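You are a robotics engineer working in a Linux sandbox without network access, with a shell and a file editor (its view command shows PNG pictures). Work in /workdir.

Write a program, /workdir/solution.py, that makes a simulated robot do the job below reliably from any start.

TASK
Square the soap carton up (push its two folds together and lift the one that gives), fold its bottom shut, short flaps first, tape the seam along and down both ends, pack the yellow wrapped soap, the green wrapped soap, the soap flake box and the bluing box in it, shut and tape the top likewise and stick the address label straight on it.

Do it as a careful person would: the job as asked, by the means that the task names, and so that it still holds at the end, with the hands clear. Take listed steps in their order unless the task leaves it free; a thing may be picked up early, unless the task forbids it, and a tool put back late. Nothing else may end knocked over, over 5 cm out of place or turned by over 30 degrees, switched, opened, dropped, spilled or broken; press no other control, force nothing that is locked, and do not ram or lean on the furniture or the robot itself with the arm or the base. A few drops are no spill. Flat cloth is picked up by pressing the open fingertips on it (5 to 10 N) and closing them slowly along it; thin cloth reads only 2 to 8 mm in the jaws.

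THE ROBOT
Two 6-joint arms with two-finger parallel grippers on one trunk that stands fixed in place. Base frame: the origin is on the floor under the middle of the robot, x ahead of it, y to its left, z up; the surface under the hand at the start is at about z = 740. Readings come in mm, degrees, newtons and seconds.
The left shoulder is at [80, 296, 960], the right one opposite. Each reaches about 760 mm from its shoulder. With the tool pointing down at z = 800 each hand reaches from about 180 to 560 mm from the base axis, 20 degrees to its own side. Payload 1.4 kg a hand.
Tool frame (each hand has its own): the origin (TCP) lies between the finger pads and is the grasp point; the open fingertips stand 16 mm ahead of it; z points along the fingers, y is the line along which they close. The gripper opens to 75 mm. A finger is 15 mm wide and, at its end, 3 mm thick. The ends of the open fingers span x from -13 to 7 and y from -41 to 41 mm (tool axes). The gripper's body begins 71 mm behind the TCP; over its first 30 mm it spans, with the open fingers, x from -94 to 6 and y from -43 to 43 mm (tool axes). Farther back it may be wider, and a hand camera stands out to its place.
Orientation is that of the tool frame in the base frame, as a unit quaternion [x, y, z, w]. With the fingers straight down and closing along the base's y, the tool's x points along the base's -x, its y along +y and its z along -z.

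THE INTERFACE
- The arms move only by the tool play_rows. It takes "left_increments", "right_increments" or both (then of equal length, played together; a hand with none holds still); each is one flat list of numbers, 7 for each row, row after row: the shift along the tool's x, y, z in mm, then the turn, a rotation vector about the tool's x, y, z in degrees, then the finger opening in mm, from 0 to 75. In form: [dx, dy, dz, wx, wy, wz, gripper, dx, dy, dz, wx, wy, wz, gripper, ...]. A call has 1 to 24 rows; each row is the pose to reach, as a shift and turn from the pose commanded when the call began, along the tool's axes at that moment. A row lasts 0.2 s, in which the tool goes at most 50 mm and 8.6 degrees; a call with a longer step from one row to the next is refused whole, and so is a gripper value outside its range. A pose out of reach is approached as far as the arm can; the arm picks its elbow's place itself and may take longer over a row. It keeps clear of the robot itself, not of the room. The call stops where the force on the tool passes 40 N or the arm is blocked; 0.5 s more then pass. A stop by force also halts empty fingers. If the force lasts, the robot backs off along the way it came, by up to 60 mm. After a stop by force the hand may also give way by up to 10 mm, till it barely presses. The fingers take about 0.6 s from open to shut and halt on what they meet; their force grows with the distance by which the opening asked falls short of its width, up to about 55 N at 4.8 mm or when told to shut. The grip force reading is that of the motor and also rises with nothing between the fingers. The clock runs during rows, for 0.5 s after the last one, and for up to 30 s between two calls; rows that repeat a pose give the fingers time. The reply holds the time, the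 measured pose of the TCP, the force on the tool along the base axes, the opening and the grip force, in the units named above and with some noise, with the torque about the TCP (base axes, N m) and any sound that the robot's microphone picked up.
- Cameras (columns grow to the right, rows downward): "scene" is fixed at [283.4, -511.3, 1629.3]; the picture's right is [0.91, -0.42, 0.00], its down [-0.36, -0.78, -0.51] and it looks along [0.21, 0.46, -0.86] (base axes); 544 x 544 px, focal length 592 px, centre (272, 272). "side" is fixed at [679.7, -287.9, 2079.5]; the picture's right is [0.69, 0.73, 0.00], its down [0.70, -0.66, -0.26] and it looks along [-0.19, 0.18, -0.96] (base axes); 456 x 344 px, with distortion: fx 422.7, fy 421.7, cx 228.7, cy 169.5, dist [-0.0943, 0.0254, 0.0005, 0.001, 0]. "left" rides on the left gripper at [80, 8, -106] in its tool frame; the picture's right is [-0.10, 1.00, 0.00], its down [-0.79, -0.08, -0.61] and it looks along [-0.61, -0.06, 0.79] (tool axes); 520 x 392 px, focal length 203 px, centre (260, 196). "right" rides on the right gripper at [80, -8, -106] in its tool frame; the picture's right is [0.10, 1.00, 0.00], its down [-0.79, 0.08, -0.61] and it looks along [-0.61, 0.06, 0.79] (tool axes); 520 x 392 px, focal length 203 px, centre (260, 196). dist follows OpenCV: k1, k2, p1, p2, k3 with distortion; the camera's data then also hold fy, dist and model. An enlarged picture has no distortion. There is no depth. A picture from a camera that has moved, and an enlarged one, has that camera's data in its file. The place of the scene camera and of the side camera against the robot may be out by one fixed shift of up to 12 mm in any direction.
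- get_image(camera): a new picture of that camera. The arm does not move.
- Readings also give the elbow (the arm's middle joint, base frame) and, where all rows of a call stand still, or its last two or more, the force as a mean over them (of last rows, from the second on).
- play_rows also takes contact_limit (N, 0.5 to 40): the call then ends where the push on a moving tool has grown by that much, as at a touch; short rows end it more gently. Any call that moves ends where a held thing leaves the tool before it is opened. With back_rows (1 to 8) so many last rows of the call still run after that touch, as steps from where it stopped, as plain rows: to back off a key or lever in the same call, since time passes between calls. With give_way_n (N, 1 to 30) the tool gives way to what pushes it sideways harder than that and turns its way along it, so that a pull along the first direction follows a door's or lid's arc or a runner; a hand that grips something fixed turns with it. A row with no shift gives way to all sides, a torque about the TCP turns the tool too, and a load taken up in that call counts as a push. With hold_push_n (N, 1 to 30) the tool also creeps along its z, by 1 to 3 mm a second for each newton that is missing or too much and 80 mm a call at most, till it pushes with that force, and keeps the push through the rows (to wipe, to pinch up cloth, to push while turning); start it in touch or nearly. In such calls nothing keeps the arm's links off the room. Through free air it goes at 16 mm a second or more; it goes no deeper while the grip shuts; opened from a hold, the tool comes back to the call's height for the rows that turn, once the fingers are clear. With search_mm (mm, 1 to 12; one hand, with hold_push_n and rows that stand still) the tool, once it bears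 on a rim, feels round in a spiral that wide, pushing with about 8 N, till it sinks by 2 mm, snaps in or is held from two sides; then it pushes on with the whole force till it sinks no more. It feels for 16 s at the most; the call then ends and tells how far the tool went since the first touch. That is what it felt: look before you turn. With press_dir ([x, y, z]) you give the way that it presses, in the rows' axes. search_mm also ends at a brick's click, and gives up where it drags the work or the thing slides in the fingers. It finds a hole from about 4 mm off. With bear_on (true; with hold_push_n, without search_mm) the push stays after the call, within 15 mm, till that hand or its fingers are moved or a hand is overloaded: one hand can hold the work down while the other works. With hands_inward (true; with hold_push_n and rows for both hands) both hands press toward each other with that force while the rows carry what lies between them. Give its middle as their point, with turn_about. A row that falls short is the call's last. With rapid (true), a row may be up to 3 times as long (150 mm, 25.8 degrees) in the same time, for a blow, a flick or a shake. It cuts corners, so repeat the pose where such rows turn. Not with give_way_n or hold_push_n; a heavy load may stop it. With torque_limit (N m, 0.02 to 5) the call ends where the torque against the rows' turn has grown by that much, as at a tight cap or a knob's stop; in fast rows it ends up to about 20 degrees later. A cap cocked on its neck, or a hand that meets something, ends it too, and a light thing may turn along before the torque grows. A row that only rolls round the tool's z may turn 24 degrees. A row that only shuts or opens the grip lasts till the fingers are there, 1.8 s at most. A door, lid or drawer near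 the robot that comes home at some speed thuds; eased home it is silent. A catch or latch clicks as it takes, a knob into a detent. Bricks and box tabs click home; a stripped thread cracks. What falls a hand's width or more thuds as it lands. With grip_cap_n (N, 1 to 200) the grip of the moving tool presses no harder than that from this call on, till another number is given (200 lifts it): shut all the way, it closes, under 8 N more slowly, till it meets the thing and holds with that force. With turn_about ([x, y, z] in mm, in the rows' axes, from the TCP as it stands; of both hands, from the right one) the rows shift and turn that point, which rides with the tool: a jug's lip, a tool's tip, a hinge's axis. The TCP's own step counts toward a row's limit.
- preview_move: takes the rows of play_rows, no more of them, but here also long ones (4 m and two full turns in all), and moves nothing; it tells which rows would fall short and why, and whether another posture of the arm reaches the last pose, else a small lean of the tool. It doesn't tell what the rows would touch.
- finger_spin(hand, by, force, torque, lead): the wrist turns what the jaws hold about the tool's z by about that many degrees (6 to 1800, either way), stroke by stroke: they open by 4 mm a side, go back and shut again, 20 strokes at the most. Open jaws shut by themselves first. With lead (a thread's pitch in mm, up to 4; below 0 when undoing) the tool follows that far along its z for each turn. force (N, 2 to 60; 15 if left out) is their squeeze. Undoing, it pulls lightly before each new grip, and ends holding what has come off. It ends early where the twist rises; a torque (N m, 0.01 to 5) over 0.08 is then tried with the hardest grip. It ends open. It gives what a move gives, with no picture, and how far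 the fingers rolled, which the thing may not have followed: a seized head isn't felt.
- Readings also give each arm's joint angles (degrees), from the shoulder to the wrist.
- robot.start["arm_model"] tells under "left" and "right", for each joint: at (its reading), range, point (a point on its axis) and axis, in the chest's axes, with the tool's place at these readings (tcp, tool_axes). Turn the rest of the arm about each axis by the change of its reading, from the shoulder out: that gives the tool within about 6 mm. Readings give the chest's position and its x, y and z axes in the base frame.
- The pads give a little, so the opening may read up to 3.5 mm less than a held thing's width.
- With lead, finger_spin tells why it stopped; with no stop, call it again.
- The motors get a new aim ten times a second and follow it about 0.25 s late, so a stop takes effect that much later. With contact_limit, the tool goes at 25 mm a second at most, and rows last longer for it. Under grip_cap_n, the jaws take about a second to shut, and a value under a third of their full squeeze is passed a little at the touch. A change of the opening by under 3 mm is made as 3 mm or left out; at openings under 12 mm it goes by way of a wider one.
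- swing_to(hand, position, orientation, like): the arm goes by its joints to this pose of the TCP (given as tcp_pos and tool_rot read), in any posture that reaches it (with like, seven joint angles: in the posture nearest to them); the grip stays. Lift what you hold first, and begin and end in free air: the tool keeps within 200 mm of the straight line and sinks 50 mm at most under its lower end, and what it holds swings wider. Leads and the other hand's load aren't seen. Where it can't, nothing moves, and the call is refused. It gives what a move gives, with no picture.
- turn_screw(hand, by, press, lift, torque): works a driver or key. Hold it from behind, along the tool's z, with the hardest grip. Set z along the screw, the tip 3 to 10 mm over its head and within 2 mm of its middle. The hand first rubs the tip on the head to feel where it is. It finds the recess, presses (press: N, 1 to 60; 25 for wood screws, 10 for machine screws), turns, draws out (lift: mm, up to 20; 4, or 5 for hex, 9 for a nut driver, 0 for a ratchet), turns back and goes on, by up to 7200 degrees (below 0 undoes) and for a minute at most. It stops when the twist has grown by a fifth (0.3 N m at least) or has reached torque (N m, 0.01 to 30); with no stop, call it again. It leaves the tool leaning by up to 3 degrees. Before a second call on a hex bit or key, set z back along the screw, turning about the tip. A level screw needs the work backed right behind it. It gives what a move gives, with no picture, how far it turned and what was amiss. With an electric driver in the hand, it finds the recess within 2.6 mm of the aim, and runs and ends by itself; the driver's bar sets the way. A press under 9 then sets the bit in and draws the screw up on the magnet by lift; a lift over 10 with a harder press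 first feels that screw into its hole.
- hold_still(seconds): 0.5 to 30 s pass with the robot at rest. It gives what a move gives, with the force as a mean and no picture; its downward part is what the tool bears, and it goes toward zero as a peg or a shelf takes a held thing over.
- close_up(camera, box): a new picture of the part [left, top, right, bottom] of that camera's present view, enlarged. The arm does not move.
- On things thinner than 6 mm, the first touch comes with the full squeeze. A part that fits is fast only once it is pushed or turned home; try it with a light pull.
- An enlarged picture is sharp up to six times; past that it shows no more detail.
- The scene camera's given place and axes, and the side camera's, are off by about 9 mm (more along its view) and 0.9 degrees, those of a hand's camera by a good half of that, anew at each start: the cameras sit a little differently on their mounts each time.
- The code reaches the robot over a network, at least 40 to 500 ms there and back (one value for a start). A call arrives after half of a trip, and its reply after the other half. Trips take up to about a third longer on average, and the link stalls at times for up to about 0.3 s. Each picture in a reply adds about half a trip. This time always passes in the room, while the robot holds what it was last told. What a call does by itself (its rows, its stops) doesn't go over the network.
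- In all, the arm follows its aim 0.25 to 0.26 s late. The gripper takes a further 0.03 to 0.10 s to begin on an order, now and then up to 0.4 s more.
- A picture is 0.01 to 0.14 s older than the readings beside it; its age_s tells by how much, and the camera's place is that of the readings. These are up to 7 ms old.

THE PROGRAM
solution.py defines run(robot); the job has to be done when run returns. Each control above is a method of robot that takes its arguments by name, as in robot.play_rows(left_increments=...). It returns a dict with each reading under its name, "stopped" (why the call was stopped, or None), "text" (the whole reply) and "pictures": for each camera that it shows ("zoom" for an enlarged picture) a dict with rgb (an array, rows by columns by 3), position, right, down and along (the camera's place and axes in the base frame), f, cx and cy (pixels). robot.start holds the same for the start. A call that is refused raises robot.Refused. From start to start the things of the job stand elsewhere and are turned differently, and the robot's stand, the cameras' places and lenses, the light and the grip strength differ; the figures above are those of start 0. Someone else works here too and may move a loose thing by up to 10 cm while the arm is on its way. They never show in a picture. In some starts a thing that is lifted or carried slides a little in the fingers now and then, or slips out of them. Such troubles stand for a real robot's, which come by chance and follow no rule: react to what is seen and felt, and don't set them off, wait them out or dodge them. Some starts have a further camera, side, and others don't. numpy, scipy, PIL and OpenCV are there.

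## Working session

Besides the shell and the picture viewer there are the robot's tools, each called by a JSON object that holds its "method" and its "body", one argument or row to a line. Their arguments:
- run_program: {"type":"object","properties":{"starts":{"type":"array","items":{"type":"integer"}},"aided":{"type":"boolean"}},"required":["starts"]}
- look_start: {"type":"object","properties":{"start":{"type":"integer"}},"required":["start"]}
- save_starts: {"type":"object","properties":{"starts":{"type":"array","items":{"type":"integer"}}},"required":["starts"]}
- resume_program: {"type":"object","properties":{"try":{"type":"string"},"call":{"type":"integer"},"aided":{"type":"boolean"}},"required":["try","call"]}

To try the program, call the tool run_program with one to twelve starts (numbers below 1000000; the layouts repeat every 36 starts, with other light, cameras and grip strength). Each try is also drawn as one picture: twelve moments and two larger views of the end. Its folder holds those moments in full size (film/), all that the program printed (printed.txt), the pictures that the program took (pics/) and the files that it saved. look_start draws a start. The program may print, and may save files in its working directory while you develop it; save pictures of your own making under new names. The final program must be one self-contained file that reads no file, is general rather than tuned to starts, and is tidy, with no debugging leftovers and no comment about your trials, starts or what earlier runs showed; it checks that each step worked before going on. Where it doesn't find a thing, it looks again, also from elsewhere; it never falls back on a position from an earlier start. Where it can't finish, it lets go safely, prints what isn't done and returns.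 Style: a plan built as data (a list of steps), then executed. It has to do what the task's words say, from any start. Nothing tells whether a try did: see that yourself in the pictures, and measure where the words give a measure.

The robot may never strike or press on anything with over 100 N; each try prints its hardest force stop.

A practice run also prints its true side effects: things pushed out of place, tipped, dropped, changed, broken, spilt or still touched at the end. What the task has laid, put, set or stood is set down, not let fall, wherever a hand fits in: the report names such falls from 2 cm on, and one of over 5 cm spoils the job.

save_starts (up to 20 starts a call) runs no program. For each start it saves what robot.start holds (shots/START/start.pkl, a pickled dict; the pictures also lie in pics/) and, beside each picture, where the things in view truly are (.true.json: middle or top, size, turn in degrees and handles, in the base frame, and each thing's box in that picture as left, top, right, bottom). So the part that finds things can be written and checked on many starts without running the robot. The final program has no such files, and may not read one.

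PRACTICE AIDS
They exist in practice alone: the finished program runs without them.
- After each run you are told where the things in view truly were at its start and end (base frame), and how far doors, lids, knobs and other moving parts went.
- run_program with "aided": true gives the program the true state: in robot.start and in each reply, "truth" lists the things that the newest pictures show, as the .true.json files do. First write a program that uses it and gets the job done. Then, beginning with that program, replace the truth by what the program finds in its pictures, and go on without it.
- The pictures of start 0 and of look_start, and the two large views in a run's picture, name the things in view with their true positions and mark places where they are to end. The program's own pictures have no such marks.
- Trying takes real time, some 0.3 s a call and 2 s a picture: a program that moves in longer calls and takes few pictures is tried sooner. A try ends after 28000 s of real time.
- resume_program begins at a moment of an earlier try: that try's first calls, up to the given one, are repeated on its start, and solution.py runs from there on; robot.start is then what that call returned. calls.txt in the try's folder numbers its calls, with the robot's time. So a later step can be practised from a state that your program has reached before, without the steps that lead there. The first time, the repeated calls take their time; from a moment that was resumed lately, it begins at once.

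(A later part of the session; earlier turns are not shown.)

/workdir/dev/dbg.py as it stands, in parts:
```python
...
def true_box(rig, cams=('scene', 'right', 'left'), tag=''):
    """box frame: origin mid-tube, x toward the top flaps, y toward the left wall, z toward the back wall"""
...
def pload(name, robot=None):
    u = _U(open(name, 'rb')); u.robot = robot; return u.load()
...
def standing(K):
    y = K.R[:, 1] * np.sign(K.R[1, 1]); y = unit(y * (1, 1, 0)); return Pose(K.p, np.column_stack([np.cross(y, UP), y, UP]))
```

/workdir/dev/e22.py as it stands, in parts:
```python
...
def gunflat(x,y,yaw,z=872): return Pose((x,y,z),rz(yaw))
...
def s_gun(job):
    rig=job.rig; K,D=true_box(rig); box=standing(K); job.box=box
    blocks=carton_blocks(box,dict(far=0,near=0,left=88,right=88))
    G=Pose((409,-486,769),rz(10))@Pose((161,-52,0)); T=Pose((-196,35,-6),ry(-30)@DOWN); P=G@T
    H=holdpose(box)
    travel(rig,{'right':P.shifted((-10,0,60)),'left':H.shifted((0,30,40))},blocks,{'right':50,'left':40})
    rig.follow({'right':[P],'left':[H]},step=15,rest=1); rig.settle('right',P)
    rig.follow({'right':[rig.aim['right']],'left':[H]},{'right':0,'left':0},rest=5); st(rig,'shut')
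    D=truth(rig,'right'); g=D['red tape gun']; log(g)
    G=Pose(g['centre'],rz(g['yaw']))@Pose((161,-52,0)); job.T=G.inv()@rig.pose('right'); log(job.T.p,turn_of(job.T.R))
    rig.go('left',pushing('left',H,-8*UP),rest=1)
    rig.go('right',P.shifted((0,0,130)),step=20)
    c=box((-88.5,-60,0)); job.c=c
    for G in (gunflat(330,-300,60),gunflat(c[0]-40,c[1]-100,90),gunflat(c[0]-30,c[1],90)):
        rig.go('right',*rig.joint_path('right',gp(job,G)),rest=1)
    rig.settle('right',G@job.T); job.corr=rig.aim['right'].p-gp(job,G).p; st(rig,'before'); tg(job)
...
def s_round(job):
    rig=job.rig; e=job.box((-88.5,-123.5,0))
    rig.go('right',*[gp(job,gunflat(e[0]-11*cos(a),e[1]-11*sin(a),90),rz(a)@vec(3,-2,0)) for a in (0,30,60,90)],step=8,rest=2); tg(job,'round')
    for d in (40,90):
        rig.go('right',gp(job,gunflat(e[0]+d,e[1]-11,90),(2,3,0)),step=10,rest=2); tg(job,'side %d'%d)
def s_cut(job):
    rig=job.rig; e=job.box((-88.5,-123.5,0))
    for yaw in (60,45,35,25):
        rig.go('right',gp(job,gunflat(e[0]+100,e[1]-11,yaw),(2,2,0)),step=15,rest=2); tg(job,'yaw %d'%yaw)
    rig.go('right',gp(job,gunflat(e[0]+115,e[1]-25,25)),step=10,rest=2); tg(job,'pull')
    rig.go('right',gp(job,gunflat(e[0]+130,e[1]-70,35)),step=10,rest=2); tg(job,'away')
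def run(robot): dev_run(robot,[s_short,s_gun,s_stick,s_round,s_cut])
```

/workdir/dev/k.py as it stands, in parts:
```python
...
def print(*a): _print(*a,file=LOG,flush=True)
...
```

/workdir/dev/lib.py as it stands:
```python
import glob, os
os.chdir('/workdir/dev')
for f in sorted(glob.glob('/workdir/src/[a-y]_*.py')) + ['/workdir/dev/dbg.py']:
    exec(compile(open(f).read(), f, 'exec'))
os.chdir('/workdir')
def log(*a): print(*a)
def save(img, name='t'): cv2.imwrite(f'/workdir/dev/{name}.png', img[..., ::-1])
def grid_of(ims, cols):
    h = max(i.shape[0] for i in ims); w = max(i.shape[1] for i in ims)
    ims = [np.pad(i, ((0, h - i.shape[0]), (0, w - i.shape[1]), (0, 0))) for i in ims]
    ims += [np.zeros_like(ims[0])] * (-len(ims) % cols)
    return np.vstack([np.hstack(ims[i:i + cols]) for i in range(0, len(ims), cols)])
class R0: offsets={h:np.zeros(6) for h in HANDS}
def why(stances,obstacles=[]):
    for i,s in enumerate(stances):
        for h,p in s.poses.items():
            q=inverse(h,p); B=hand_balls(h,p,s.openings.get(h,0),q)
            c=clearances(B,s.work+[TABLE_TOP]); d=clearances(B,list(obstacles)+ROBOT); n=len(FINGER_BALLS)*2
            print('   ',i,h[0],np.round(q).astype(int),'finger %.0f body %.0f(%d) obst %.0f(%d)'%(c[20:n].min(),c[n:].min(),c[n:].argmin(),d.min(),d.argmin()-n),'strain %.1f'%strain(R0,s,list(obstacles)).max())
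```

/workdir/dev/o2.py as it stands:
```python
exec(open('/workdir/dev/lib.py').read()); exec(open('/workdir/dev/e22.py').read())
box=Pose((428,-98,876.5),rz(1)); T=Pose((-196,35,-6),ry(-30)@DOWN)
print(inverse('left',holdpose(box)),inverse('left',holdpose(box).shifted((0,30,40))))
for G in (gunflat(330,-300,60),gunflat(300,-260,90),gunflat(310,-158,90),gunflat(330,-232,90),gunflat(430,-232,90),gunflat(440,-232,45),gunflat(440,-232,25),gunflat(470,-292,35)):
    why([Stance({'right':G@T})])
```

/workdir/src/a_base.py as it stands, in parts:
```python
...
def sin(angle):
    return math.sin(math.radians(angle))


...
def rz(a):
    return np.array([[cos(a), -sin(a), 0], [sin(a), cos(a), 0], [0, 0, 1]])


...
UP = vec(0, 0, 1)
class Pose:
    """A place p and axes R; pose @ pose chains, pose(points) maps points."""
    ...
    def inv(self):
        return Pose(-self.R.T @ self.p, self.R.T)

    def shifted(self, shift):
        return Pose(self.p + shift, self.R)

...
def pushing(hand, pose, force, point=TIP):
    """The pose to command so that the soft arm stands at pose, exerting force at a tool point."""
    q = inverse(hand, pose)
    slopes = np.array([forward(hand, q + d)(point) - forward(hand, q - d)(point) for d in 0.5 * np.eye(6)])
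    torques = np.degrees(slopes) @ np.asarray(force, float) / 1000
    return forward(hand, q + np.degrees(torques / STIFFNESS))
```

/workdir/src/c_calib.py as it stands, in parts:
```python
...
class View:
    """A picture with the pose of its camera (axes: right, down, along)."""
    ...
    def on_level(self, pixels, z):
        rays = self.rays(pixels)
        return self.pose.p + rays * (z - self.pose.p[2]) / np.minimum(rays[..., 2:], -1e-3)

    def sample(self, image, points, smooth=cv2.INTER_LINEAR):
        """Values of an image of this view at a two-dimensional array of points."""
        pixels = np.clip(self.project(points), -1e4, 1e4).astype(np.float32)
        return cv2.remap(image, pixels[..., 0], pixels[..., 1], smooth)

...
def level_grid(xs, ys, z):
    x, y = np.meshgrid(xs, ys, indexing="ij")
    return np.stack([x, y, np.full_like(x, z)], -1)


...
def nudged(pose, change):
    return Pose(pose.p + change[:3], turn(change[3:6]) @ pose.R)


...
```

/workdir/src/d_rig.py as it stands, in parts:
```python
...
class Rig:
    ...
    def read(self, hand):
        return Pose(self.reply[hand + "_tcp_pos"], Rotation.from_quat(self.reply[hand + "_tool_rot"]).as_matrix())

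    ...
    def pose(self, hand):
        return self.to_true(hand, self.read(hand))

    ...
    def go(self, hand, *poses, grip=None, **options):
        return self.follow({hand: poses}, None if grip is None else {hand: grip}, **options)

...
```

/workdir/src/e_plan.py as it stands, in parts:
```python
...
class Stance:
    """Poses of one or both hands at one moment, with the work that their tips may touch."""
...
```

```bash
cd /workdir && python3 - <<'EOF'
s=open('dev/e22.py').read()
s=s.replace("gunflat(330,-300,60),gunflat(c[0]-40,c[1]-100,90),gunflat(c[0]-30,c[1],90)","gunflat(400,-330,45),gunflat(c[0]-40,c[1]-100,65),gunflat(c[0]-30,c[1],65)")
s=s.replace(",90),(4",",65),(4").replace("c[1],90))","c[1],65))").replace("sin(a),90),rz","sin(a),65),rz")
s=s.replace("for d in (40,90):","for d in (25,50):").replace("e[1]-11,90),(2,3,0)","e[1]-11,65),(2,3,0)")
s=s.replace("(60,45,35,25)","(50,40,30,22)").replace("e[0]+100","e[0]+55").replace("e[0]+115","e[0]+70").replace("e[0]+130","e[0]+100")
open('dev/e22.py','w').write(s)
s=open('dev/o2.py').read()
s=s[:s.index('for G in')]+'''for G in (gunflat(400,-330,45),gunflat(300,-260,65),gunflat(310,-158,65),gunflat(330,-232,65),gunflat(390,-232,65),gunflat(395,-232,45),gunflat(395,-232,22),gunflat(440,-292,35)):
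    why([Stance({'right':G@T})])
'''
open('dev/o2.py','w').write(s)
EOF
python3 dev/o2.py
```

```text
[ 41.1  12.5  95.5  38.2  58.4 -38. ] [ 37.4   8.8  90.5  48.9  56.3 -41.7]
    0 r [-51  -2 134  52  60 -96] finger 140 body 177(16) obst 95(8) strain 0.0
    0 r [ -57   -5  138   65   65 -126] finger 141 body 179(9) obst 37(2) strain 32.7
    0 r [-28 -28 152  58  60 -93] finger 140 body 178(16) obst 15(11) strain 0.0
    0 r [ -45   -8  139   60   62 -113] finger 140 body 173(16) obst 53(8) strain 13.0
    0 r [ -35    1  131   54   60 -101] finger 140 body 168(16) obst 107(11) strain 0.0
    0 r [-29 -23 150  45  61 -72] finger 140 body 179(16) obst 46(27) strain 0.0
    0 r [  6 -52 162  41  82 -14] finger 141 body 180(9) obst -55(16) strain 68.8
    0 r [-32 -16 145  38  63 -64] finger 140 body 175(16) obst 74(27) strain 0.0
```

```bash
cd /workdir && sed -i 's/ry(-30)@DOWN/ry(-5)@DOWN/' dev/e22.py dev/o2.py && sed -i 's/,65)/,60)/g; s/gunflat(c\[0\]-40,c\[1\]-100,60)/gunflat(c[0]-25,c[1]-70,55)/' dev/e22.py && sed -i 's/,65)/,60)/g' dev/o2.py && python3 dev/o2.py
```

```text
[ 41.1  12.5  95.5  38.2  58.4 -38. ] [ 37.4   8.8  90.5  48.9  56.3 -41.7]
    0 r [-32  -3 134  48  85 -77] finger 138 body 187(9) obst 96(11) strain 0.0
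    0 r [-34 -22 148  55  85 -95] finger 138 body 187(9) obst 23(8) strain 0.0
    0 r [  6 -28 151  54  86 -54] finger 138 body 187(9) obst 16(11) strain 0.0
    0 r [-21 -19 146  52  85 -81] finger 138 body 187(9) obst 37(11) strain 0.0
    0 r [-15  -5 135  48  85 -75] finger 138 body 187(9) obst 96(11) strain 0.0
    0 r [ -7 -13 142  48  86 -52] finger 138 body 187(9) obst 48(16) strain 0.0
    0 r [ 13 -19 146  48  89  -9] finger 138 body 187(9) obst -35(16) strain 48.9
    0 r [-15  -4 135  46  86 -50] finger 138 body 187(9) obst 71(16) strain 0.0
```

```bash
cd /workdir && python3 - <<'EOF'
s=open('dev/e22.py').read()
s=s.replace("    rig.go('left',pushing('left',H,-8*UP),rest=1)\n","    H=H.shifted((70,-10,0)); rig.go('left',H,step=12,rest=1); rig.go('left',pushing('left',H,-8*UP),rest=1); K,D=true_box(rig); box=job.box=standing(K)\n")
open('dev/e22.py','w').write(s)
EOF
./mk dev/e22.py
```

```text
16:00:14
```

{"method": "resume_program", "body": {
  "try": "034_start0",
  "call": 50,
  "aided": true
}}

```text
start 0: the program ran to its end; ended at 166 s after 47 calls; force stops 0; side effects: soap carton front bottom is still touched; parcel gun is still touched; picture: runs/035_start0/film.png
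truly, at the start (base frame, mm): soap carton middle [400.0, -65.0, 742.0], turned -90.0 degrees; wrapped soap middle [345.0, 318.0, 759.0], turned -5.0 degrees; soap carton inside top [355.0, -65.0, 828.0], turned -90.0 degrees; wrapped soap middle [252.0, 228.0, 759.0], turned -19.0 degrees; soap flake box middle [425.0, 140.0, 759.0], turned 0.0 degrees; bluing box middle [449.0, 272.0, 756.0], turned -96.0 degrees; address label middle [545.0, 195.0, 815.0], turned -90.0 degrees; soap carton left bottom flap middle [310.0, -30.0, 749.0], turned to 0.0 degrees (shut 90.0, open 0.0); soap carton front bottom flap middle [306.0, -65.0, 742.0], turned to 0.0 degrees (shut 90.0, open 0.0); soap carton left wall middle [400.0, -30.0, 749.0], turned to 2.0 degrees (shut 90.0, open 0.0); soap carton left top flap middle [490.0, -30.0, 749.0], turned to 0.0 degrees (shut 90.0, open 0.0); soap carton back bottom flap middle [306.0, -235.0, 752.0], turned to 0.0 degrees (shut 90.0, open 0.0); soap carton front top flap middle [494.0, -65.0, 742.0], turned to 0.0 degrees (shut 90.0, open 0.0); soap carton back wall middle [400.0, -235.0, 752.0], turned to 178.0 degrees (shut 90.0, open 0.0); soap carton right bottom flap middle [310.0, -270.0, 745.0], turned to -0.0 degrees (shut 90.0, open 0.0); label feeder middle [571.0, 195.0, 777.0], turned -90.0 degrees
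truly, at the end (base frame, mm): soap carton middle [418.0, -101.0, 876.0], turned -86.0 degrees; wrapped soap middle [345.0, 318.0, 759.0], turned -5.0 degrees; soap carton inside top [504.0, -94.0, 921.0], turned -86.0 degrees; wrapped soap middle [252.0, 228.0, 759.0], turned -19.0 degrees; soap flake box middle [425.0, 140.0, 759.0], turned 0.0 degrees; bluing box middle [449.0, 272.0, 756.0], turned -96.0 degrees; address label middle [545.0, 195.0, 815.0], turned -90.0 degrees; soap carton front bottom flap middle [416.0, -101.0, 970.0], turned to -1.6 degrees (shut 90.0, open 0.0); red tape gun middle [336.0, -343.0, 873.0], turned 35.0 degrees; soap carton left bottom flap middle [497.0, -19.0, 925.0], turned to 87.5 degrees (shut 90.0, open 0.0); soap carton left wall middle [496.0, 24.0, 876.0], turned to 88.2 degrees (shut 90.0, open 0.0); soap carton right bottom flap middle [511.0, -175.0, 925.0], turned to 87.3 degrees (shut 90.0, open 0.0); soap carton back bottom flap middle [592.0, -93.0, 970.0], turned to -1.3 degrees (shut 90.0, open 0.0); soap carton front top flap middle [414.0, -101.0, 783.0], turned to -4.8 degrees (shut 90.0, open 0.0); soap carton back wall middle [591.0, -93.0, 876.0], turned to 91.8 degrees (shut 90.0, open 0.0); soap carton left top flap middle [496.0, 24.0, 786.0], turned to -0.0 degrees (shut 90.0, open 0.0)
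truly, parts that move: soap carton left bottom flap turns from 90 (shut) to 0 (open) degrees: 0 at the start, 0 to 156.1 on the way, 87.5 at the end; soap carton front bottom flap turns from 90 (shut) to 0 (open) degrees: 0 at the start, -2.4 to 0.1 on the way, -1.6 at the end; soap carton left wall turns from 90 (shut) to 0 (open) degrees: 2 at the start, 2 to 88.2 on the way, 88.2 at the end; soap carton left top flap turns from 90 (shut) to 0 (open) degrees: 0 at the start, 0 to 0 on the way, -0 at the end; soap carton back bottom flap turns from 90 (shut) to 0 (open) degrees: 0 at the start, -1.4 to 0 on the way, -1.3 at the end; soap carton front top flap turns from 90 (shut) to 0 (open) degrees: 0 at the start, -7.4 to 1.1 on the way, -4.8 at the end; soap carton back wall turns from 90 (shut) to 0 (open) degrees: 178 at the start, 91.8 to 178 on the way, 91.8 at the end; soap carton right bottom flap turns from 90 (shut) to 0 (open) degrees: -0 at the start, -0 to 155.6 on the way, 87.3 at the end
```

```bash
cd /workdir && N=90 ./last 4 400 zoom 16
```

```text
16:03:09
runs/035_start0
RESTORED s_short /workdir/dev/ck/96.60_385_380.pkl 0.7
--- s_gun
  BOX  [428.  -97.8 876. ] top [   0.    0. -100.] left [ -2. 100.   0.] walls 87.9 {'bbf': -1.4, 'fbf': -1.4, 'lbf': 87.6, 'rbf': 87.4}
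  shut l t=111 p [340.9 -29.5 986.1] err [ 1.1  0.  -2.4] [-0.2 -0.2  0.3] F [ 1.8 -0.1  1.7] op 2.6 room 46 
  shut r t=111 p [ 383.6 -510.6  758.5] err [-2.8  0.9  6.4] [ 0.1  0.7 -0.2] F [-1.6 -0.2  5.1] op 21.8 room 51 
TRUTH  [335.0, -97.0, 876.0] -88.0 90 {'bbf': -1.4, 'back wall': 92.1, 'fbf': -0.7, 'ftf': 1.0, 'lbf': 87.6, 'ltf': -0.0, 'left wall': 87.9, 'rbf': 87.4}
{'name': 'red tape gun', 'centre': [425.0, -482.0, 769.0], 'size': [307.0, 125.0, 58.0], 'yaw': 9.0, 'tilt': 0, 'foot_top_z': [740.0, 798.0], 'handles': [[336.0, -513.0, 769.0]]}
[-206.3   30.2  -10.5] [ -2.  174.4  -1.2]
  BOX  [ 484.7 -107.9  876. ] top [   0.    0. -100.] left [ -1. 100.   0.] walls 87.9 {'bbf': -1.4, 'lbf': 87.5, 'rbf': 87.3}
  before l t=126 p [407.6 -36.1 984.1] err [ 11.5 -16.8  36.9] [-7.1 -5.3 -1.2] F [0.  0.8 9.9] op 2.6 room 34 
  before r t=126 p [ 237.6 -332.1  861.2] err [-7.4 -2.1 -4.5] [-1.1  1.5 -0.1] F [ 0.4  1.3 -4.3] op 21.8 room 25 
 roller [ 367.5 -169.   872.6] [ 0.1 -0.3 59.8] F [ 0.4  1.3 -4.3] [-0.32, 0.13, -0.02] []
     {'name': 'soap carton', 'centre': [398.0, -106.0, 876.0], 'size': [240.0, 101.0, 4.0], 'yaw': -89.0, 'tilt': 90, 'foot_top_z': [826.0, 927.0]}
     {'name': 'red tape gun', 'centre': [239.0, -268.0, 872.0], 'size': [307.0, 125.0, 58.0], 'yaw': 60.0, 'tilt': 1, 'foot_top_z': [841.0, 903.0], 'handles': [[207.0, -357.0, 873.0]]}
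CHECKPOINT s_gun t=127.40
--- s_stick
pressed roller [ 401.9 -175.5  879.9] [-1.3 -2.4 58. ] F [-2.7 -0.1 -5.8] [-0.31, 0.2, 0.28] []
     {'name': 'soap carton', 'centre': [400.0, -106.0, 876.0], 'size': [240.0, 101.0, 4.0], 'yaw': -89.0, 'tilt': 90, 'foot_top_z': [826.0, 927.0]}
     {'name': 'red tape gun', 'centre': [269.0, -271.0, 874.0], 'size': [307.0, 125.0, 58.0], 'yaw': 58.0, 'tilt': 3, 'foot_top_z': [840.0, 908.0], 'handles': [[235.0, -360.0, 874.0]]}
rolled 20 roller [ 404.8 -204.3  875.9] [-2.8 -1.5 56.6] F [-4.1  1.6 -4. ] [-0.33, 0.25, 0.24] []
     {'name': 'soap carton', 'centre': [401.0, -106.0, 876.0], 'size': [240.0, 101.0, 4.0], 'yaw': -89.0, 'tilt': 90, 'foot_top_z': [826.0, 927.0]}
     {'name': 'red tape gun', 'centre': [270.0, -296.0, 873.0], 'size': [307.0, 125.0, 58.0], 'yaw': 57.0, 'tilt': 4, 'foot_top_z': [839.0, 908.0], 'handles': [[233.0, -384.0, 875.0]]}
rolled 40 roller [ 406.  -226.2  874.2] [-3.  -1.1 56.1] F [-4.9  1.5 -4.5] [-0.39, 0.26, 0.22] []
     {'name': 'soap carton', 'centre': [402.0, -106.0, 876.0], 'size': [240.0, 101.0, 4.0], 'yaw': -89.0, 'tilt': 90, 'foot_top_z': [826.0, 927.0]}
     {'name': 'red tape gun', 'centre': [270.0, -317.0, 872.0], 'size': [307.0, 125.0, 58.0], 'yaw': 56.0, 'tilt': 4, 'foot_top_z': [837.0, 908.0], 'handles': [[232.0, -404.0, 875.0]]}
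rolled 60 roller [ 414.1 -250.9  882. ] [-4.1 -3.  55.2] F [-2.4  1.8 -4.7] [-0.35, 0.27, -0.05] []
     {'name': 'soap carton', 'centre': [402.0, -106.0, 876.0], 'size': [240.0, 101.0, 4.0], 'yaw': -89.0, 'tilt': 90, 'foot_top_z': [826.0, 927.0]}
     {'name': 'red tape gun', 'centre': [277.0, -340.0, 876.0], 'size': [307.0, 125.0, 58.0], 'yaw': 55.0, 'tilt': 6, 'foot_top_z': [841.0, 910.0], 'handles': [[238.0, -427.0, 877.0]]}
CHECKPOINT s_stick t=139.50
--- s_round
round roller [ 401.6 -234.6  882.9] [ 1.4 -3.1 61.2] F [-3.5  1.  -4.6] [-0.34, 0.14, 0.0] []
     {'name': 'soap carton', 'centre': [402.0, -106.0, 876.0], 'size': [240.0, 101.0, 4.0], 'yaw': -89.0, 'tilt': 90, 'foot_top_z': [826.0, 927.0]}
     {'name': 'red tape gun', 'centre': [274.0, -337.0, 874.0], 'size': [307.0, 125.0, 58.0], 'yaw': 61.0, 'tilt': 3, 'foot_top_z': [837.0, 911.0], 'handles': [[244.0, -427.0, 870.0]]}
side 25 roller [ 427.5 -238.7  881.7] [ 0.8 -2.4 60.5] F [-2.6 -2.  -4. ] [-0.28, 0.18, -0.04] []
     {'name': 'soap carton', 'centre': [403.0, -106.0, 876.0], 'size': [240.0, 101.0, 4.0], 'yaw': -89.0, 'tilt': 90, 'foot_top_z': [826.0, 927.0]}
     {'name': 'red tape gun', 'centre': [298.0, -340.0, 875.0], 'size': [307.0, 125.0, 58.0], 'yaw': 61.0, 'tilt': 2, 'foot_top_z': [840.0, 909.0], 'handles': [[267.0, -430.0, 873.0]]}
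side 50 roller [ 441.3 -235.   876.5] [ 1.6 -0.7 61.6] F [-7.3 -1.7 -3.7] [-0.22, 0.14, 0.26] []
     {'name': 'soap carton', 'centre': [412.0, -102.0, 876.0], 'size': [240.0, 101.0, 4.0], 'yaw': -87.0, 'tilt': 90, 'foot_top_z': [826.0, 927.0]}
     {'name': 'red tape gun', 'centre': [313.0, -338.0, 873.0], 'size': [307.0, 125.0, 58.0], 'yaw': 62.0, 'tilt': 1, 'foot_top_z': [842.0, 904.0], 'handles': [[284.0, -429.0, 872.0]]}
CHECKPOINT s_round t=148.40
--- s_cut
yaw 50 roller [ 445.  -233.8  873.6] [ 1.3 -0.2 52.4] F [-0.8 -2.7 -3.5] [-0.23, 0.05, 0.38] []
     {'name': 'soap carton', 'centre': [416.0, -101.0, 876.0], 'size': [240.0, 101.0, 4.0], 'yaw': -86.0, 'tilt': 90, 'foot_top_z': [826.0, 927.0]}
     {'name': 'red tape gun', 'centre': [303.0, -318.0, 873.0], 'size': [307.0, 125.0, 58.0], 'yaw': 52.0, 'tilt': 0, 'foot_top_z': [843.0, 902.0], 'handles': [[259.0, -403.0, 873.0]]}
yaw 40 roller [ 444.6 -234.1  873.5] [ 1.6 -0.2 42.1] F [ 0. -3. -3.] [-0.14, 0.18, 0.21] []
     {'name': 'soap carton', 'centre': [418.0, -101.0, 876.0], 'size': [240.0, 101.0, 4.0], 'yaw': -86.0, 'tilt': 90, 'foot_top_z': [826.0, 927.0]}
     {'name': 'red tape gun', 'centre': [290.0, -294.0, 873.0], 'size': [307.0, 125.0, 58.0], 'yaw': 42.0, 'tilt': 1, 'foot_top_z': [843.0, 903.0], 'handles': [[232.0, -370.0, 873.0]]}
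yaw 30 roller [ 446.6 -233.   872.9] [ 1.4  0.1 32.3] F [ 0.4 -1.6 -3.1] [-0.17, 0.21, 0.14] []
     {'name': 'soap carton', 'centre': [421.0, -101.0, 876.0], 'size': [240.0, 101.0, 4.0], 'yaw': -85.0, 'tilt': 90, 'foot_top_z': [826.0, 927.0]}
     {'name': 'red tape gun', 'centre': [284.0, -269.0, 873.0], 'size': [307.0, 125.0, 58.0], 'yaw': 32.0, 'tilt': 1, 'foot_top_z': [843.0, 904.0], 'handles': [[214.0, -334.0, 874.0]]}
yaw 22 roller [ 446.6 -232.   872.8] [ 1.3  0.1 24.5] F [ 0.4 -2.1 -2.5] [-0.15, 0.3, 0.05] []
     {'name': 'soap carton', 'centre': [422.0, -100.0, 876.0], 'size': [240.0, 101.0, 4.0], 'yaw': -85.0, 'tilt': 90, 'foot_top_z': [825.0, 926.0]}
     {'name': 'red tape gun', 'centre': [281.0, -248.0, 873.0], 'size': [307.0, 125.0, 58.0], 'yaw': 25.0, 'tilt': 1, 'foot_top_z': [842.0, 904.0], 'handles': [[203.0, -303.0, 874.0]]}
pull roller [ 465.7 -258.9  872. ] [ 0.2  0.3 24.7] F [-2.8  1.  -4.4] [-0.21, 0.34, -0.04] []
     {'name': 'soap carton', 'centre': [419.0, -101.0, 876.0], 'size': [240.0, 101.0, 4.0], 'yaw': -86.0, 'tilt': 90, 'foot_top_z': [826.0, 927.0]}
     {'name': 'red tape gun', 'centre': [300.0, -274.0, 873.0], 'size': [307.0, 125.0, 58.0], 'yaw': 25.0, 'tilt': 1, 'foot_top_z': [841.0, 904.0], 'handles': [[223.0, -329.0, 874.0]]}
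away roller [ 497.5 -302.1  873.4] [ 0.1 -0.2 34.8] F [-3.8  2.2 -4. ] [-0.28, 0.25, 0.02] []
     {'name': 'soap carton', 'centre': [418.0, -101.0, 876.0], 'size': [240.0, 101.0, 4.0], 'yaw': -86.0, 'tilt': 90, 'foot_top_z': [826.0, 927.0]}
     {'name': 'red tape gun', 'centre': [336.0, -343.0, 873.0], 'size': [307.0, 125.0, 58.0], 'yaw': 35.0, 'tilt': 1, 'foot_top_z': [842.0, 903.0], 'handles': [[269.0, -411.0, 873.0]]}
CHECKPOINT s_cut t=165.70
```

View /workdir/dev/t.png

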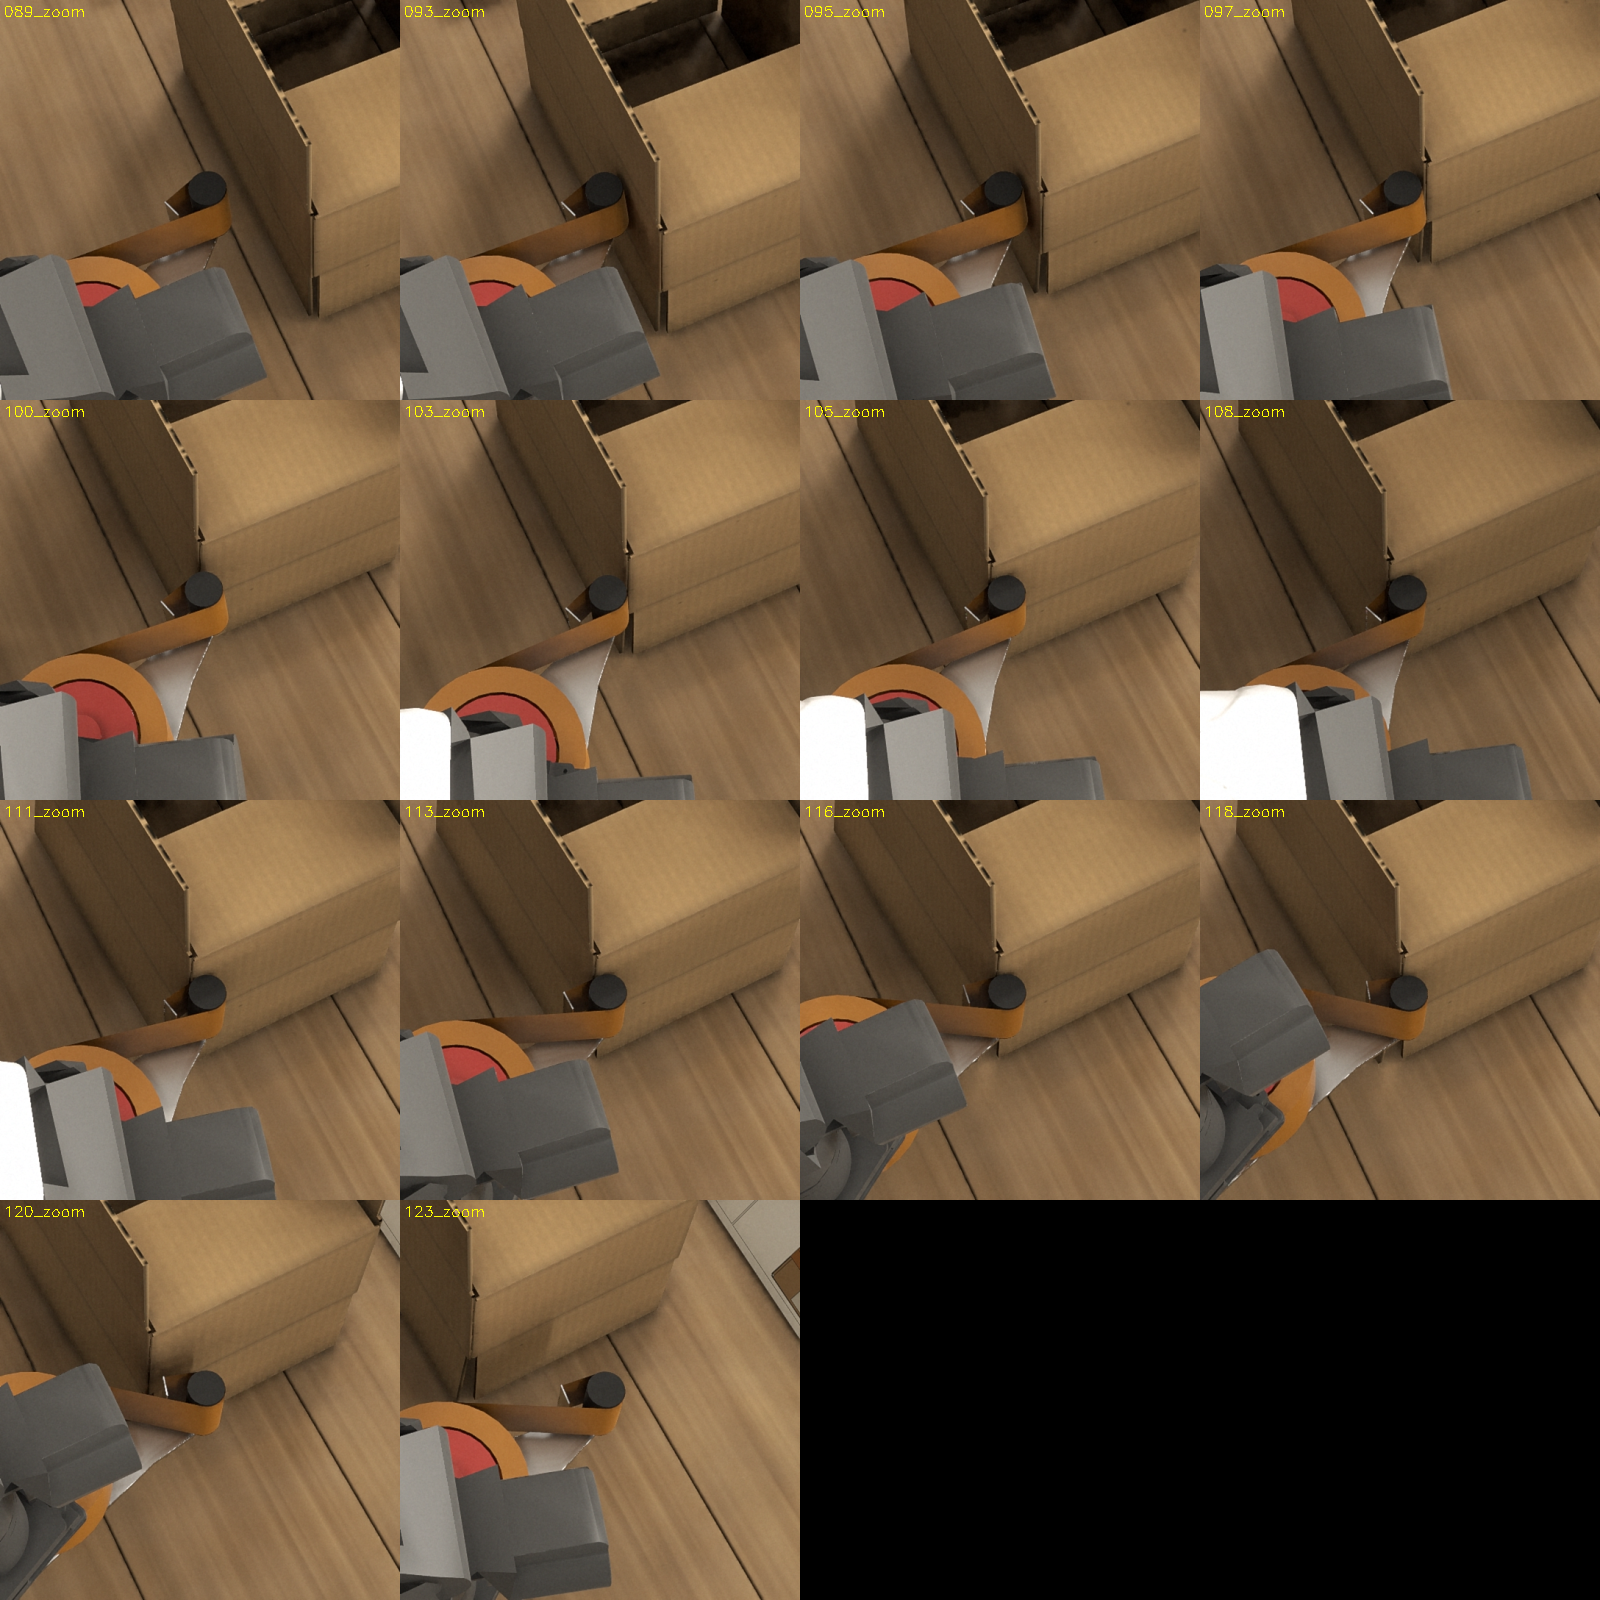

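```bash
cd /workdir && cat runs/035_start0/calls.txt | tail -50; cat runs/035_start0/printed.txt | head; ls runs/035_start0 runs/035_start0/film
```

```text
48 94.6 s play_rows
49 95.1 s get_image
50 96.6 s hold_still
51 96.9 s get_image
52 102.9 s play_rows
53 105.0 s play_rows
54 106.2 s play_rows
55 107.6 s play_rows
56 108.8 s play_rows
57 111.2 s play_rows
58 111.6 s get_image
59 114.0 s play_rows
60 115.5 s play_rows
61 115.8 s get_image
62 118.5 s play_rows
63 120.8 s play_rows
64 122.4 s play_rows
65 124.2 s play_rows
66 125.5 s play_rows
67 125.9 s close_up
68 127.4 s hold_still
69 130.3 s play_rows
70 130.6 s close_up
71 132.9 s play_rows
72 133.2 s close_up
73 135.3 s play_rows
74 135.6 s close_up
75 137.7 s play_rows
76 138.0 s close_up
77 139.5 s hold_still
78 141.6 s play_rows
79 142.1 s close_up
80 144.1 s play_rows
81 144.5 s close_up
82 146.5 s play_rows
83 146.9 s close_up
84 148.4 s hold_still
85 150.1 s play_rows
86 150.4 s close_up
87 152.4 s play_rows
88 152.8 s close_up
89 154.9 s play_rows
90 155.3 s close_up
91 157.3 s play_rows
92 157.7 s close_up
93 159.9 s play_rows
94 160.2 s close_up
95 163.8 s play_rows
96 164.2 s close_up
97 165.7 s hold_still
runs/035_start0:
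calls.txt
film
film.png
log.txt
pics
printed.txt
solution.py

runs/035_start0/film:
00_77s.png
01_84s.png
02_97s.png
03_97s.png
04_103s.png
05_115s.png
06_116s.png
07_130s.png
08_138s.png
09_147s.png
10_164s.png
11_166s.png
```

```bash
cd /workdir && python3 - <<'EOF'
import cv2,numpy as np
ims=[cv2.imread('runs/035_start0/pics/%s_zoom.png'%n) for n in ('097','100','120','123')]
print(ims[0].shape)
out=[]
for im in ims:
    h=im.shape[0]; c=im[int(h*.15):int(h*.65),int(h*.05):int(h*.65)]
    c=cv2.resize(c,None,fx=2,fy=2,interpolation=cv2.INTER_CUBIC)
    out.append((255*(c/255.)**0.6).astype(np.uint8))
cv2.imwrite('dev/t.png',np.vstack([np.hstack(out[:2]),np.hstack(out[2:])]))
EOF
```

```text
(544, 544, 3)
```

View /workdir/dev/t.png

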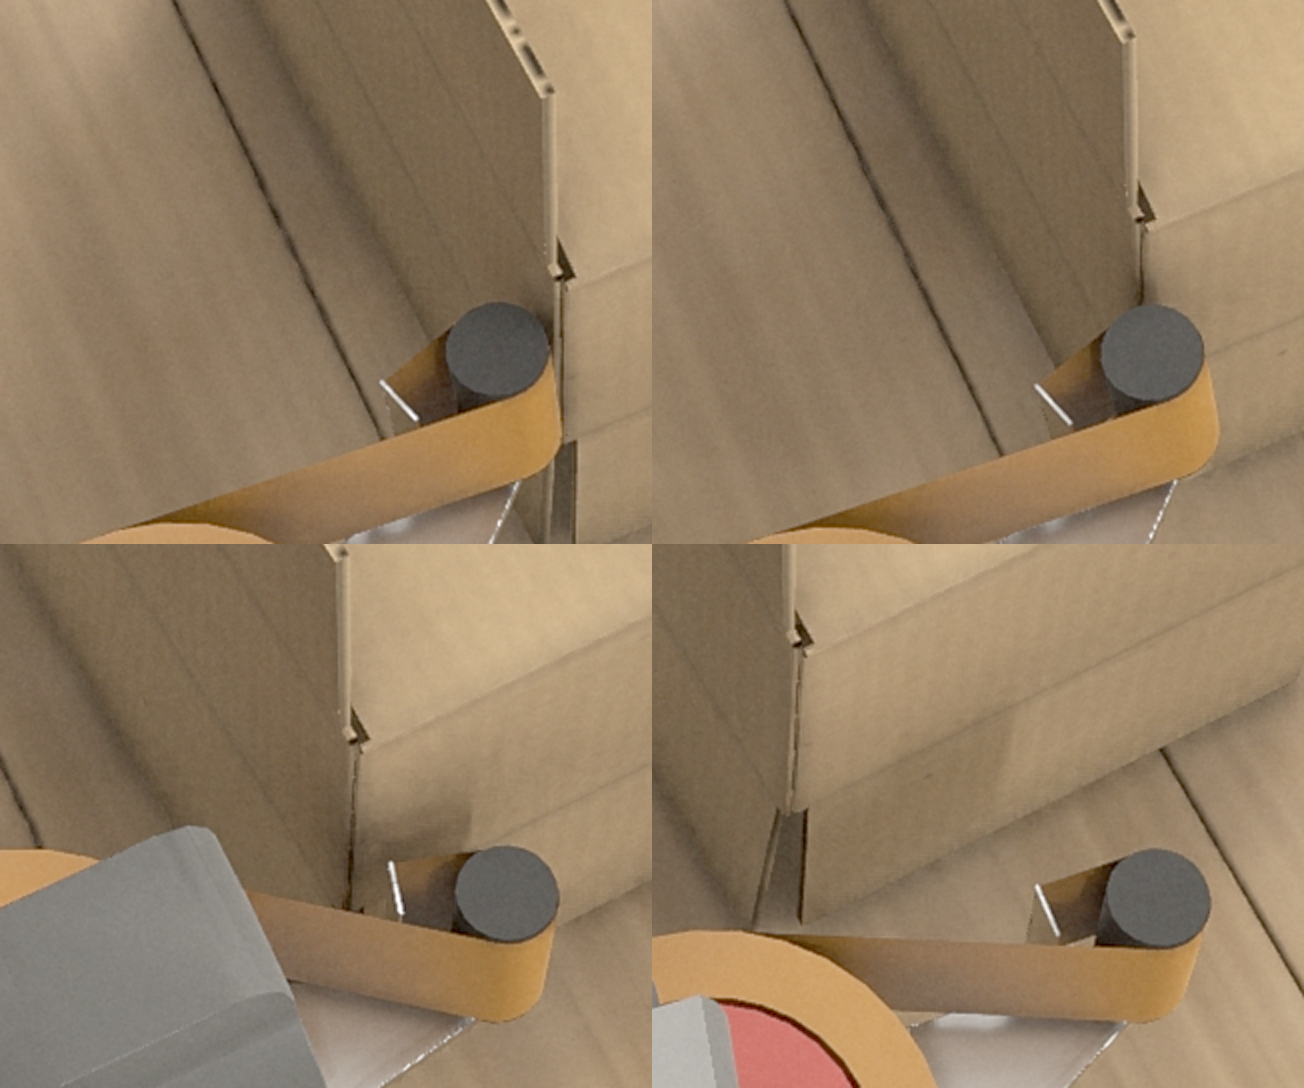

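View /workdir/runs/035_start0/film.png

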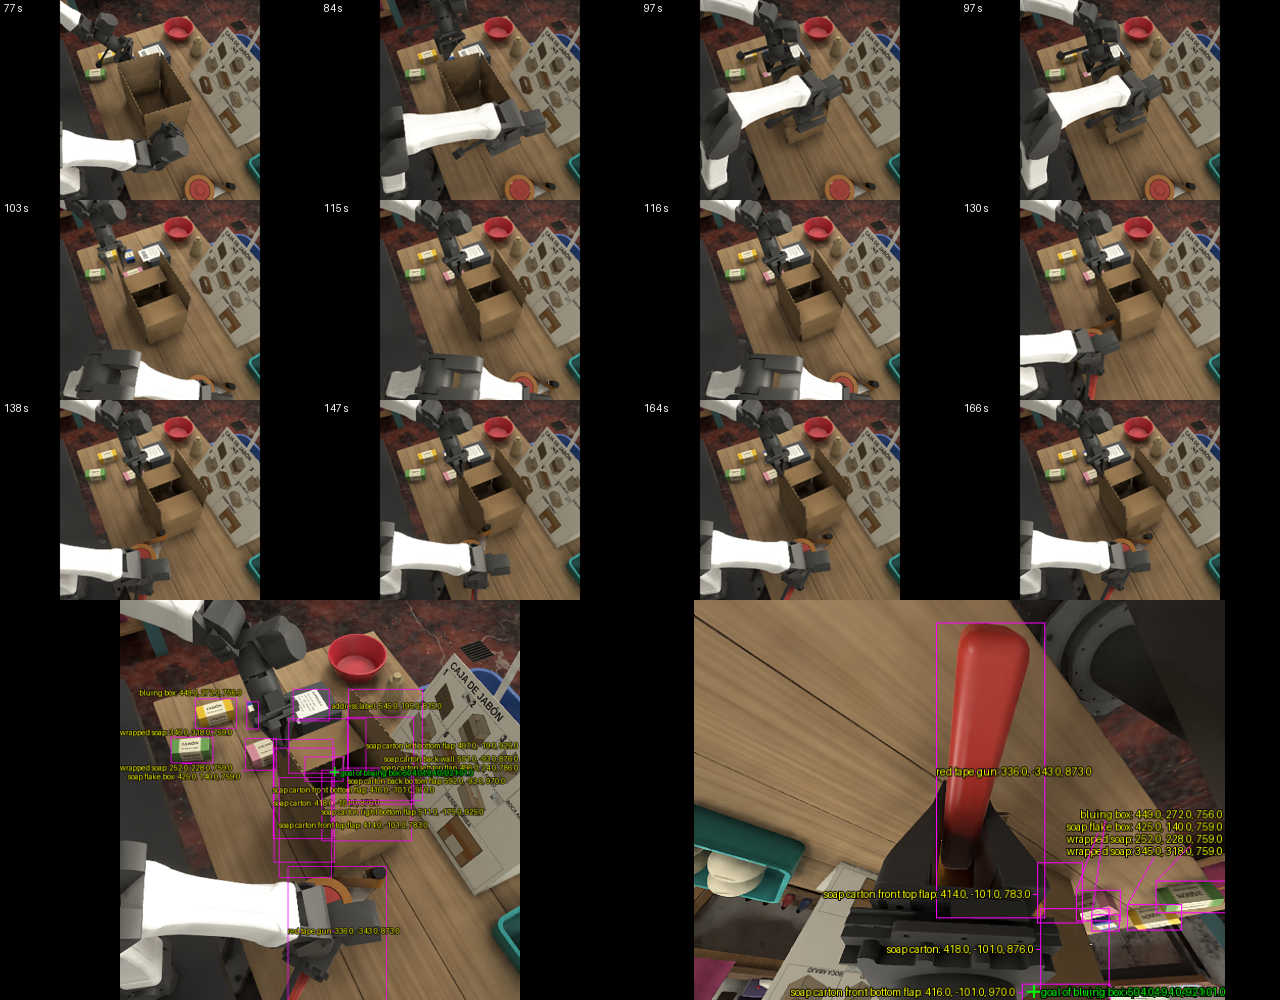

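```bash
cd /workdir && sed -n 1,75p src/c_calib.py && cat runs/035_start0/pics/089_zoom.json
```

```text
# ---------------------------------------------------------------- pictures

class View:
    """A picture with the pose of its camera (axes: right, down, along)."""

    def __init__(self, picture, camera, pose=None):
        self.rgb, self.camera = picture["rgb"], camera
        self.f, self.centre = picture["f"], vec(picture["cx"], picture["cy"])
        axes = np.column_stack([picture[k] for k in ("right", "down", "along")])
        self.told = Pose(picture["position"], Rotation.from_matrix(axes).as_matrix())
        self.pose = pose or self.told
        self.free = np.ones(self.rgb.shape[:2], np.uint8)

    def project(self, points):
        """Array indices (column, row) of points; those behind the camera land far outside."""
        local = (np.asarray(points, float) - self.pose.p) @ self.pose.R
        depth = local[..., 2:]
        pixels = self.centre - 0.5 + self.f * local[..., :2] / np.maximum(depth, 5)
        return np.where(depth > 5, pixels, -1e4)

    def rays(self, pixels):
        flat = (np.asarray(pixels, float) + 0.5 - self.centre) / self.f
        return np.concatenate([flat, np.ones_like(flat[..., :1])], -1) @ self.pose.R.T

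    def on_level(self, pixels, z):
        rays = self.rays(pixels)
        return self.pose.p + rays * (z - self.pose.p[2]) / np.minimum(rays[..., 2:], -1e-3)

    def sample(self, image, points, smooth=cv2.INTER_LINEAR):
        """Values of an image of this view at a two-dimensional array of points."""
        pixels = np.clip(self.project(points), -1e4, 1e4).astype(np.float32)
        return cv2.remap(image, pixels[..., 0], pixels[..., 1], smooth)

    def sees(self, points):
        return self.sample(self.free, points, cv2.INTER_NEAREST) > 0


def level_grid(xs, ys, z):
    x, y = np.meshgrid(xs, ys, indexing="ij")
    return np.stack([x, y, np.full_like(x, z)], -1)


# ---------------------------------------------------------------- self-calibration

FINGERTIPS = np.array([[7, -39.8, 15.7], [7, 39.8, 15.7]])
GRIPPER_OUTLINE = ([[85, 290], [120, 225], [192, 155], [224, 160], [224, 290]],
                   [[296, 290], [296, 160], [328, 155], [400, 225], [445, 290]],
                   [[85, 258], [445, 258], [440, 340], [410, 392], [110, 392], [85, 340]])


def find_fingertips(views):
    """Pixels of both open fingertips: they are the part that is colourless in every view."""
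    colour = np.percentile([v.rgb[140:230].astype(np.float32) @ vec(1.5, 0, -1) for v in views], 70, axis=0)
    colour = cv2.resize(colour.astype(np.float32), None, fx=4, fy=4, interpolation=cv2.INTER_CUBIC)
    tips = []
    for first, last in ((170, 245), (275, 350)):
        part = colour[:, 4 * first:4 * last]
        dark = part < (np.percentile(part[-80:], 15) + np.median(part[:80])) / 2
        labels = cv2.connectedComponents(dark.astype(np.uint8))[1]
        rows, columns = np.nonzero(labels == np.bincount(labels[-1][labels[-1] > 0]).argmax())
        top = rows.min()
        tips.append([first + (columns[rows < top + 10].mean() + 0.5) / 4, 140 + top / 4])
    return np.array(tips) - 0.5


def table_features(view, step=1.5):
    """SIFT features of the view as seen from straight above: pixels, places, descriptors."""
    xs, ys = np.arange(140, 860, step), np.arange(-660, 480, step)
    grid = level_grid(xs, ys, TABLE + 18)
    grey = view.sample(cv2.cvtColor(view.rgb, cv2.COLOR_RGB2GRAY), grid, cv2.INTER_CUBIC)
    sharp = (grid - view.pose.p) @ view.pose.R[:, 2] < 2.8 * view.f
    usable = cv2.erode((view.sees(grid) & sharp).astype(np.uint8), np.ones((11, 11)))
    sift = cv2.SIFT_create(contrastThreshold=0.008, edgeThreshold=12)
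    keys = {k.pt: k for k in sift.detect(grey, usable)}.values()
{"position": [283.4, -511.3, 1629.3], "right": [0.9065, -0.4222, 0.0], "down": [-0.3643, -0.7822, -0.5053], "along": [0.2134, 0.4581, -0.8629], "f": 1750.6, "cx": 419.8, "cy": 97.6, "age_s": 0.025}
```

```bash
cd /workdir && cat > dev/g4.py <<'EOF'
exec(open('/workdir/dev/lib.py').read())
import json
name,job=pload(glob.glob('/workdir/dev/ck/127.40*')[0])
def load(run,n):
    f=glob.glob(f'/workdir/runs/{run}/pics/{n}_*.json')[0]; d=json.load(open(f)); d['rgb']=cv2.imread(f[:-5]+'.png')[...,::-1]
    v=View(d,'scene'); v.pose=nudged(v.told,job.rig.scene_shift); return v
for n,c,y in (('089',(239,-268,872),60),('123',(336,-343,873),35),('120',(300,-274,873),25),('093',(269,-271,874),58)):
    v=load('035_start0',n); g=cv2.GaussianBlur(v.rgb.astype(np.float32),(0,0),1.5)
    m=((g.max(2)<62)&(g[...,0]-g[...,2]<8)&(g.min(2)>18)).astype(np.uint8); m=cv2.morphologyEx(m,cv2.MORPH_OPEN,cv2.getStructuringElement(cv2.MORPH_ELLIPSE,(31,31)))
    k,l,s,cc=cv2.connectedComponentsWithStats(m); i=1+np.argmin(np.linalg.norm(cc[1:]-272,axis=1))
    G=Pose(c,rz(y)); print(n,cc[i],s[i],G.inv()(v.on_level(cc[i],c[2]+27)), s[i][2]/v.f*np.linalg.norm(v.pose.p-G((161,-52,27))))
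v=load('035_start0','123'); G=Pose((336,-343,873),rz(35))
im=v.sample(v.rgb,G(level_grid(np.arange(-20,200,.25),np.arange(-90,90,.25),25)),cv2.INTER_CUBIC).transpose(1,0,2)[::-1].copy()
for x in range(-20,200,20): cv2.line(im,((x+20)*4,0),((x+20)*4,720),(0,255,0),1); cv2.putText(im,str(x),((x+20)*4+2,12),0,.45,(255,255,0))
for y in range(-80,90,20): cv2.line(im,(0,(90-y)*4),(880,(90-y)*4),(0,255,0),1); cv2.putText(im,str(y),(2,(90-y)*4-2),0,.45,(255,255,0))
save((255*(im/255.)**.7).astype(np.uint8))
EOF
python3 dev/g4.py
```

```text
089 [280.8 256.7] [ 258  236   47   43 1576] [146.2 -59.8  27. ] 22.49914236884598
123 [278.1 258.3] [ 255  236   47   44 1626] [151.2 -57.7  27. ] 22.490066556760986
120 [278.6 256. ] [ 256  235   46   42 1527] [151.9 -55.7  27. ] 21.911510426147967
093 [276.9 257.5] [ 254  236   47   44 1630] [149.1 -58.1  27. ] 22.595915793253006
```

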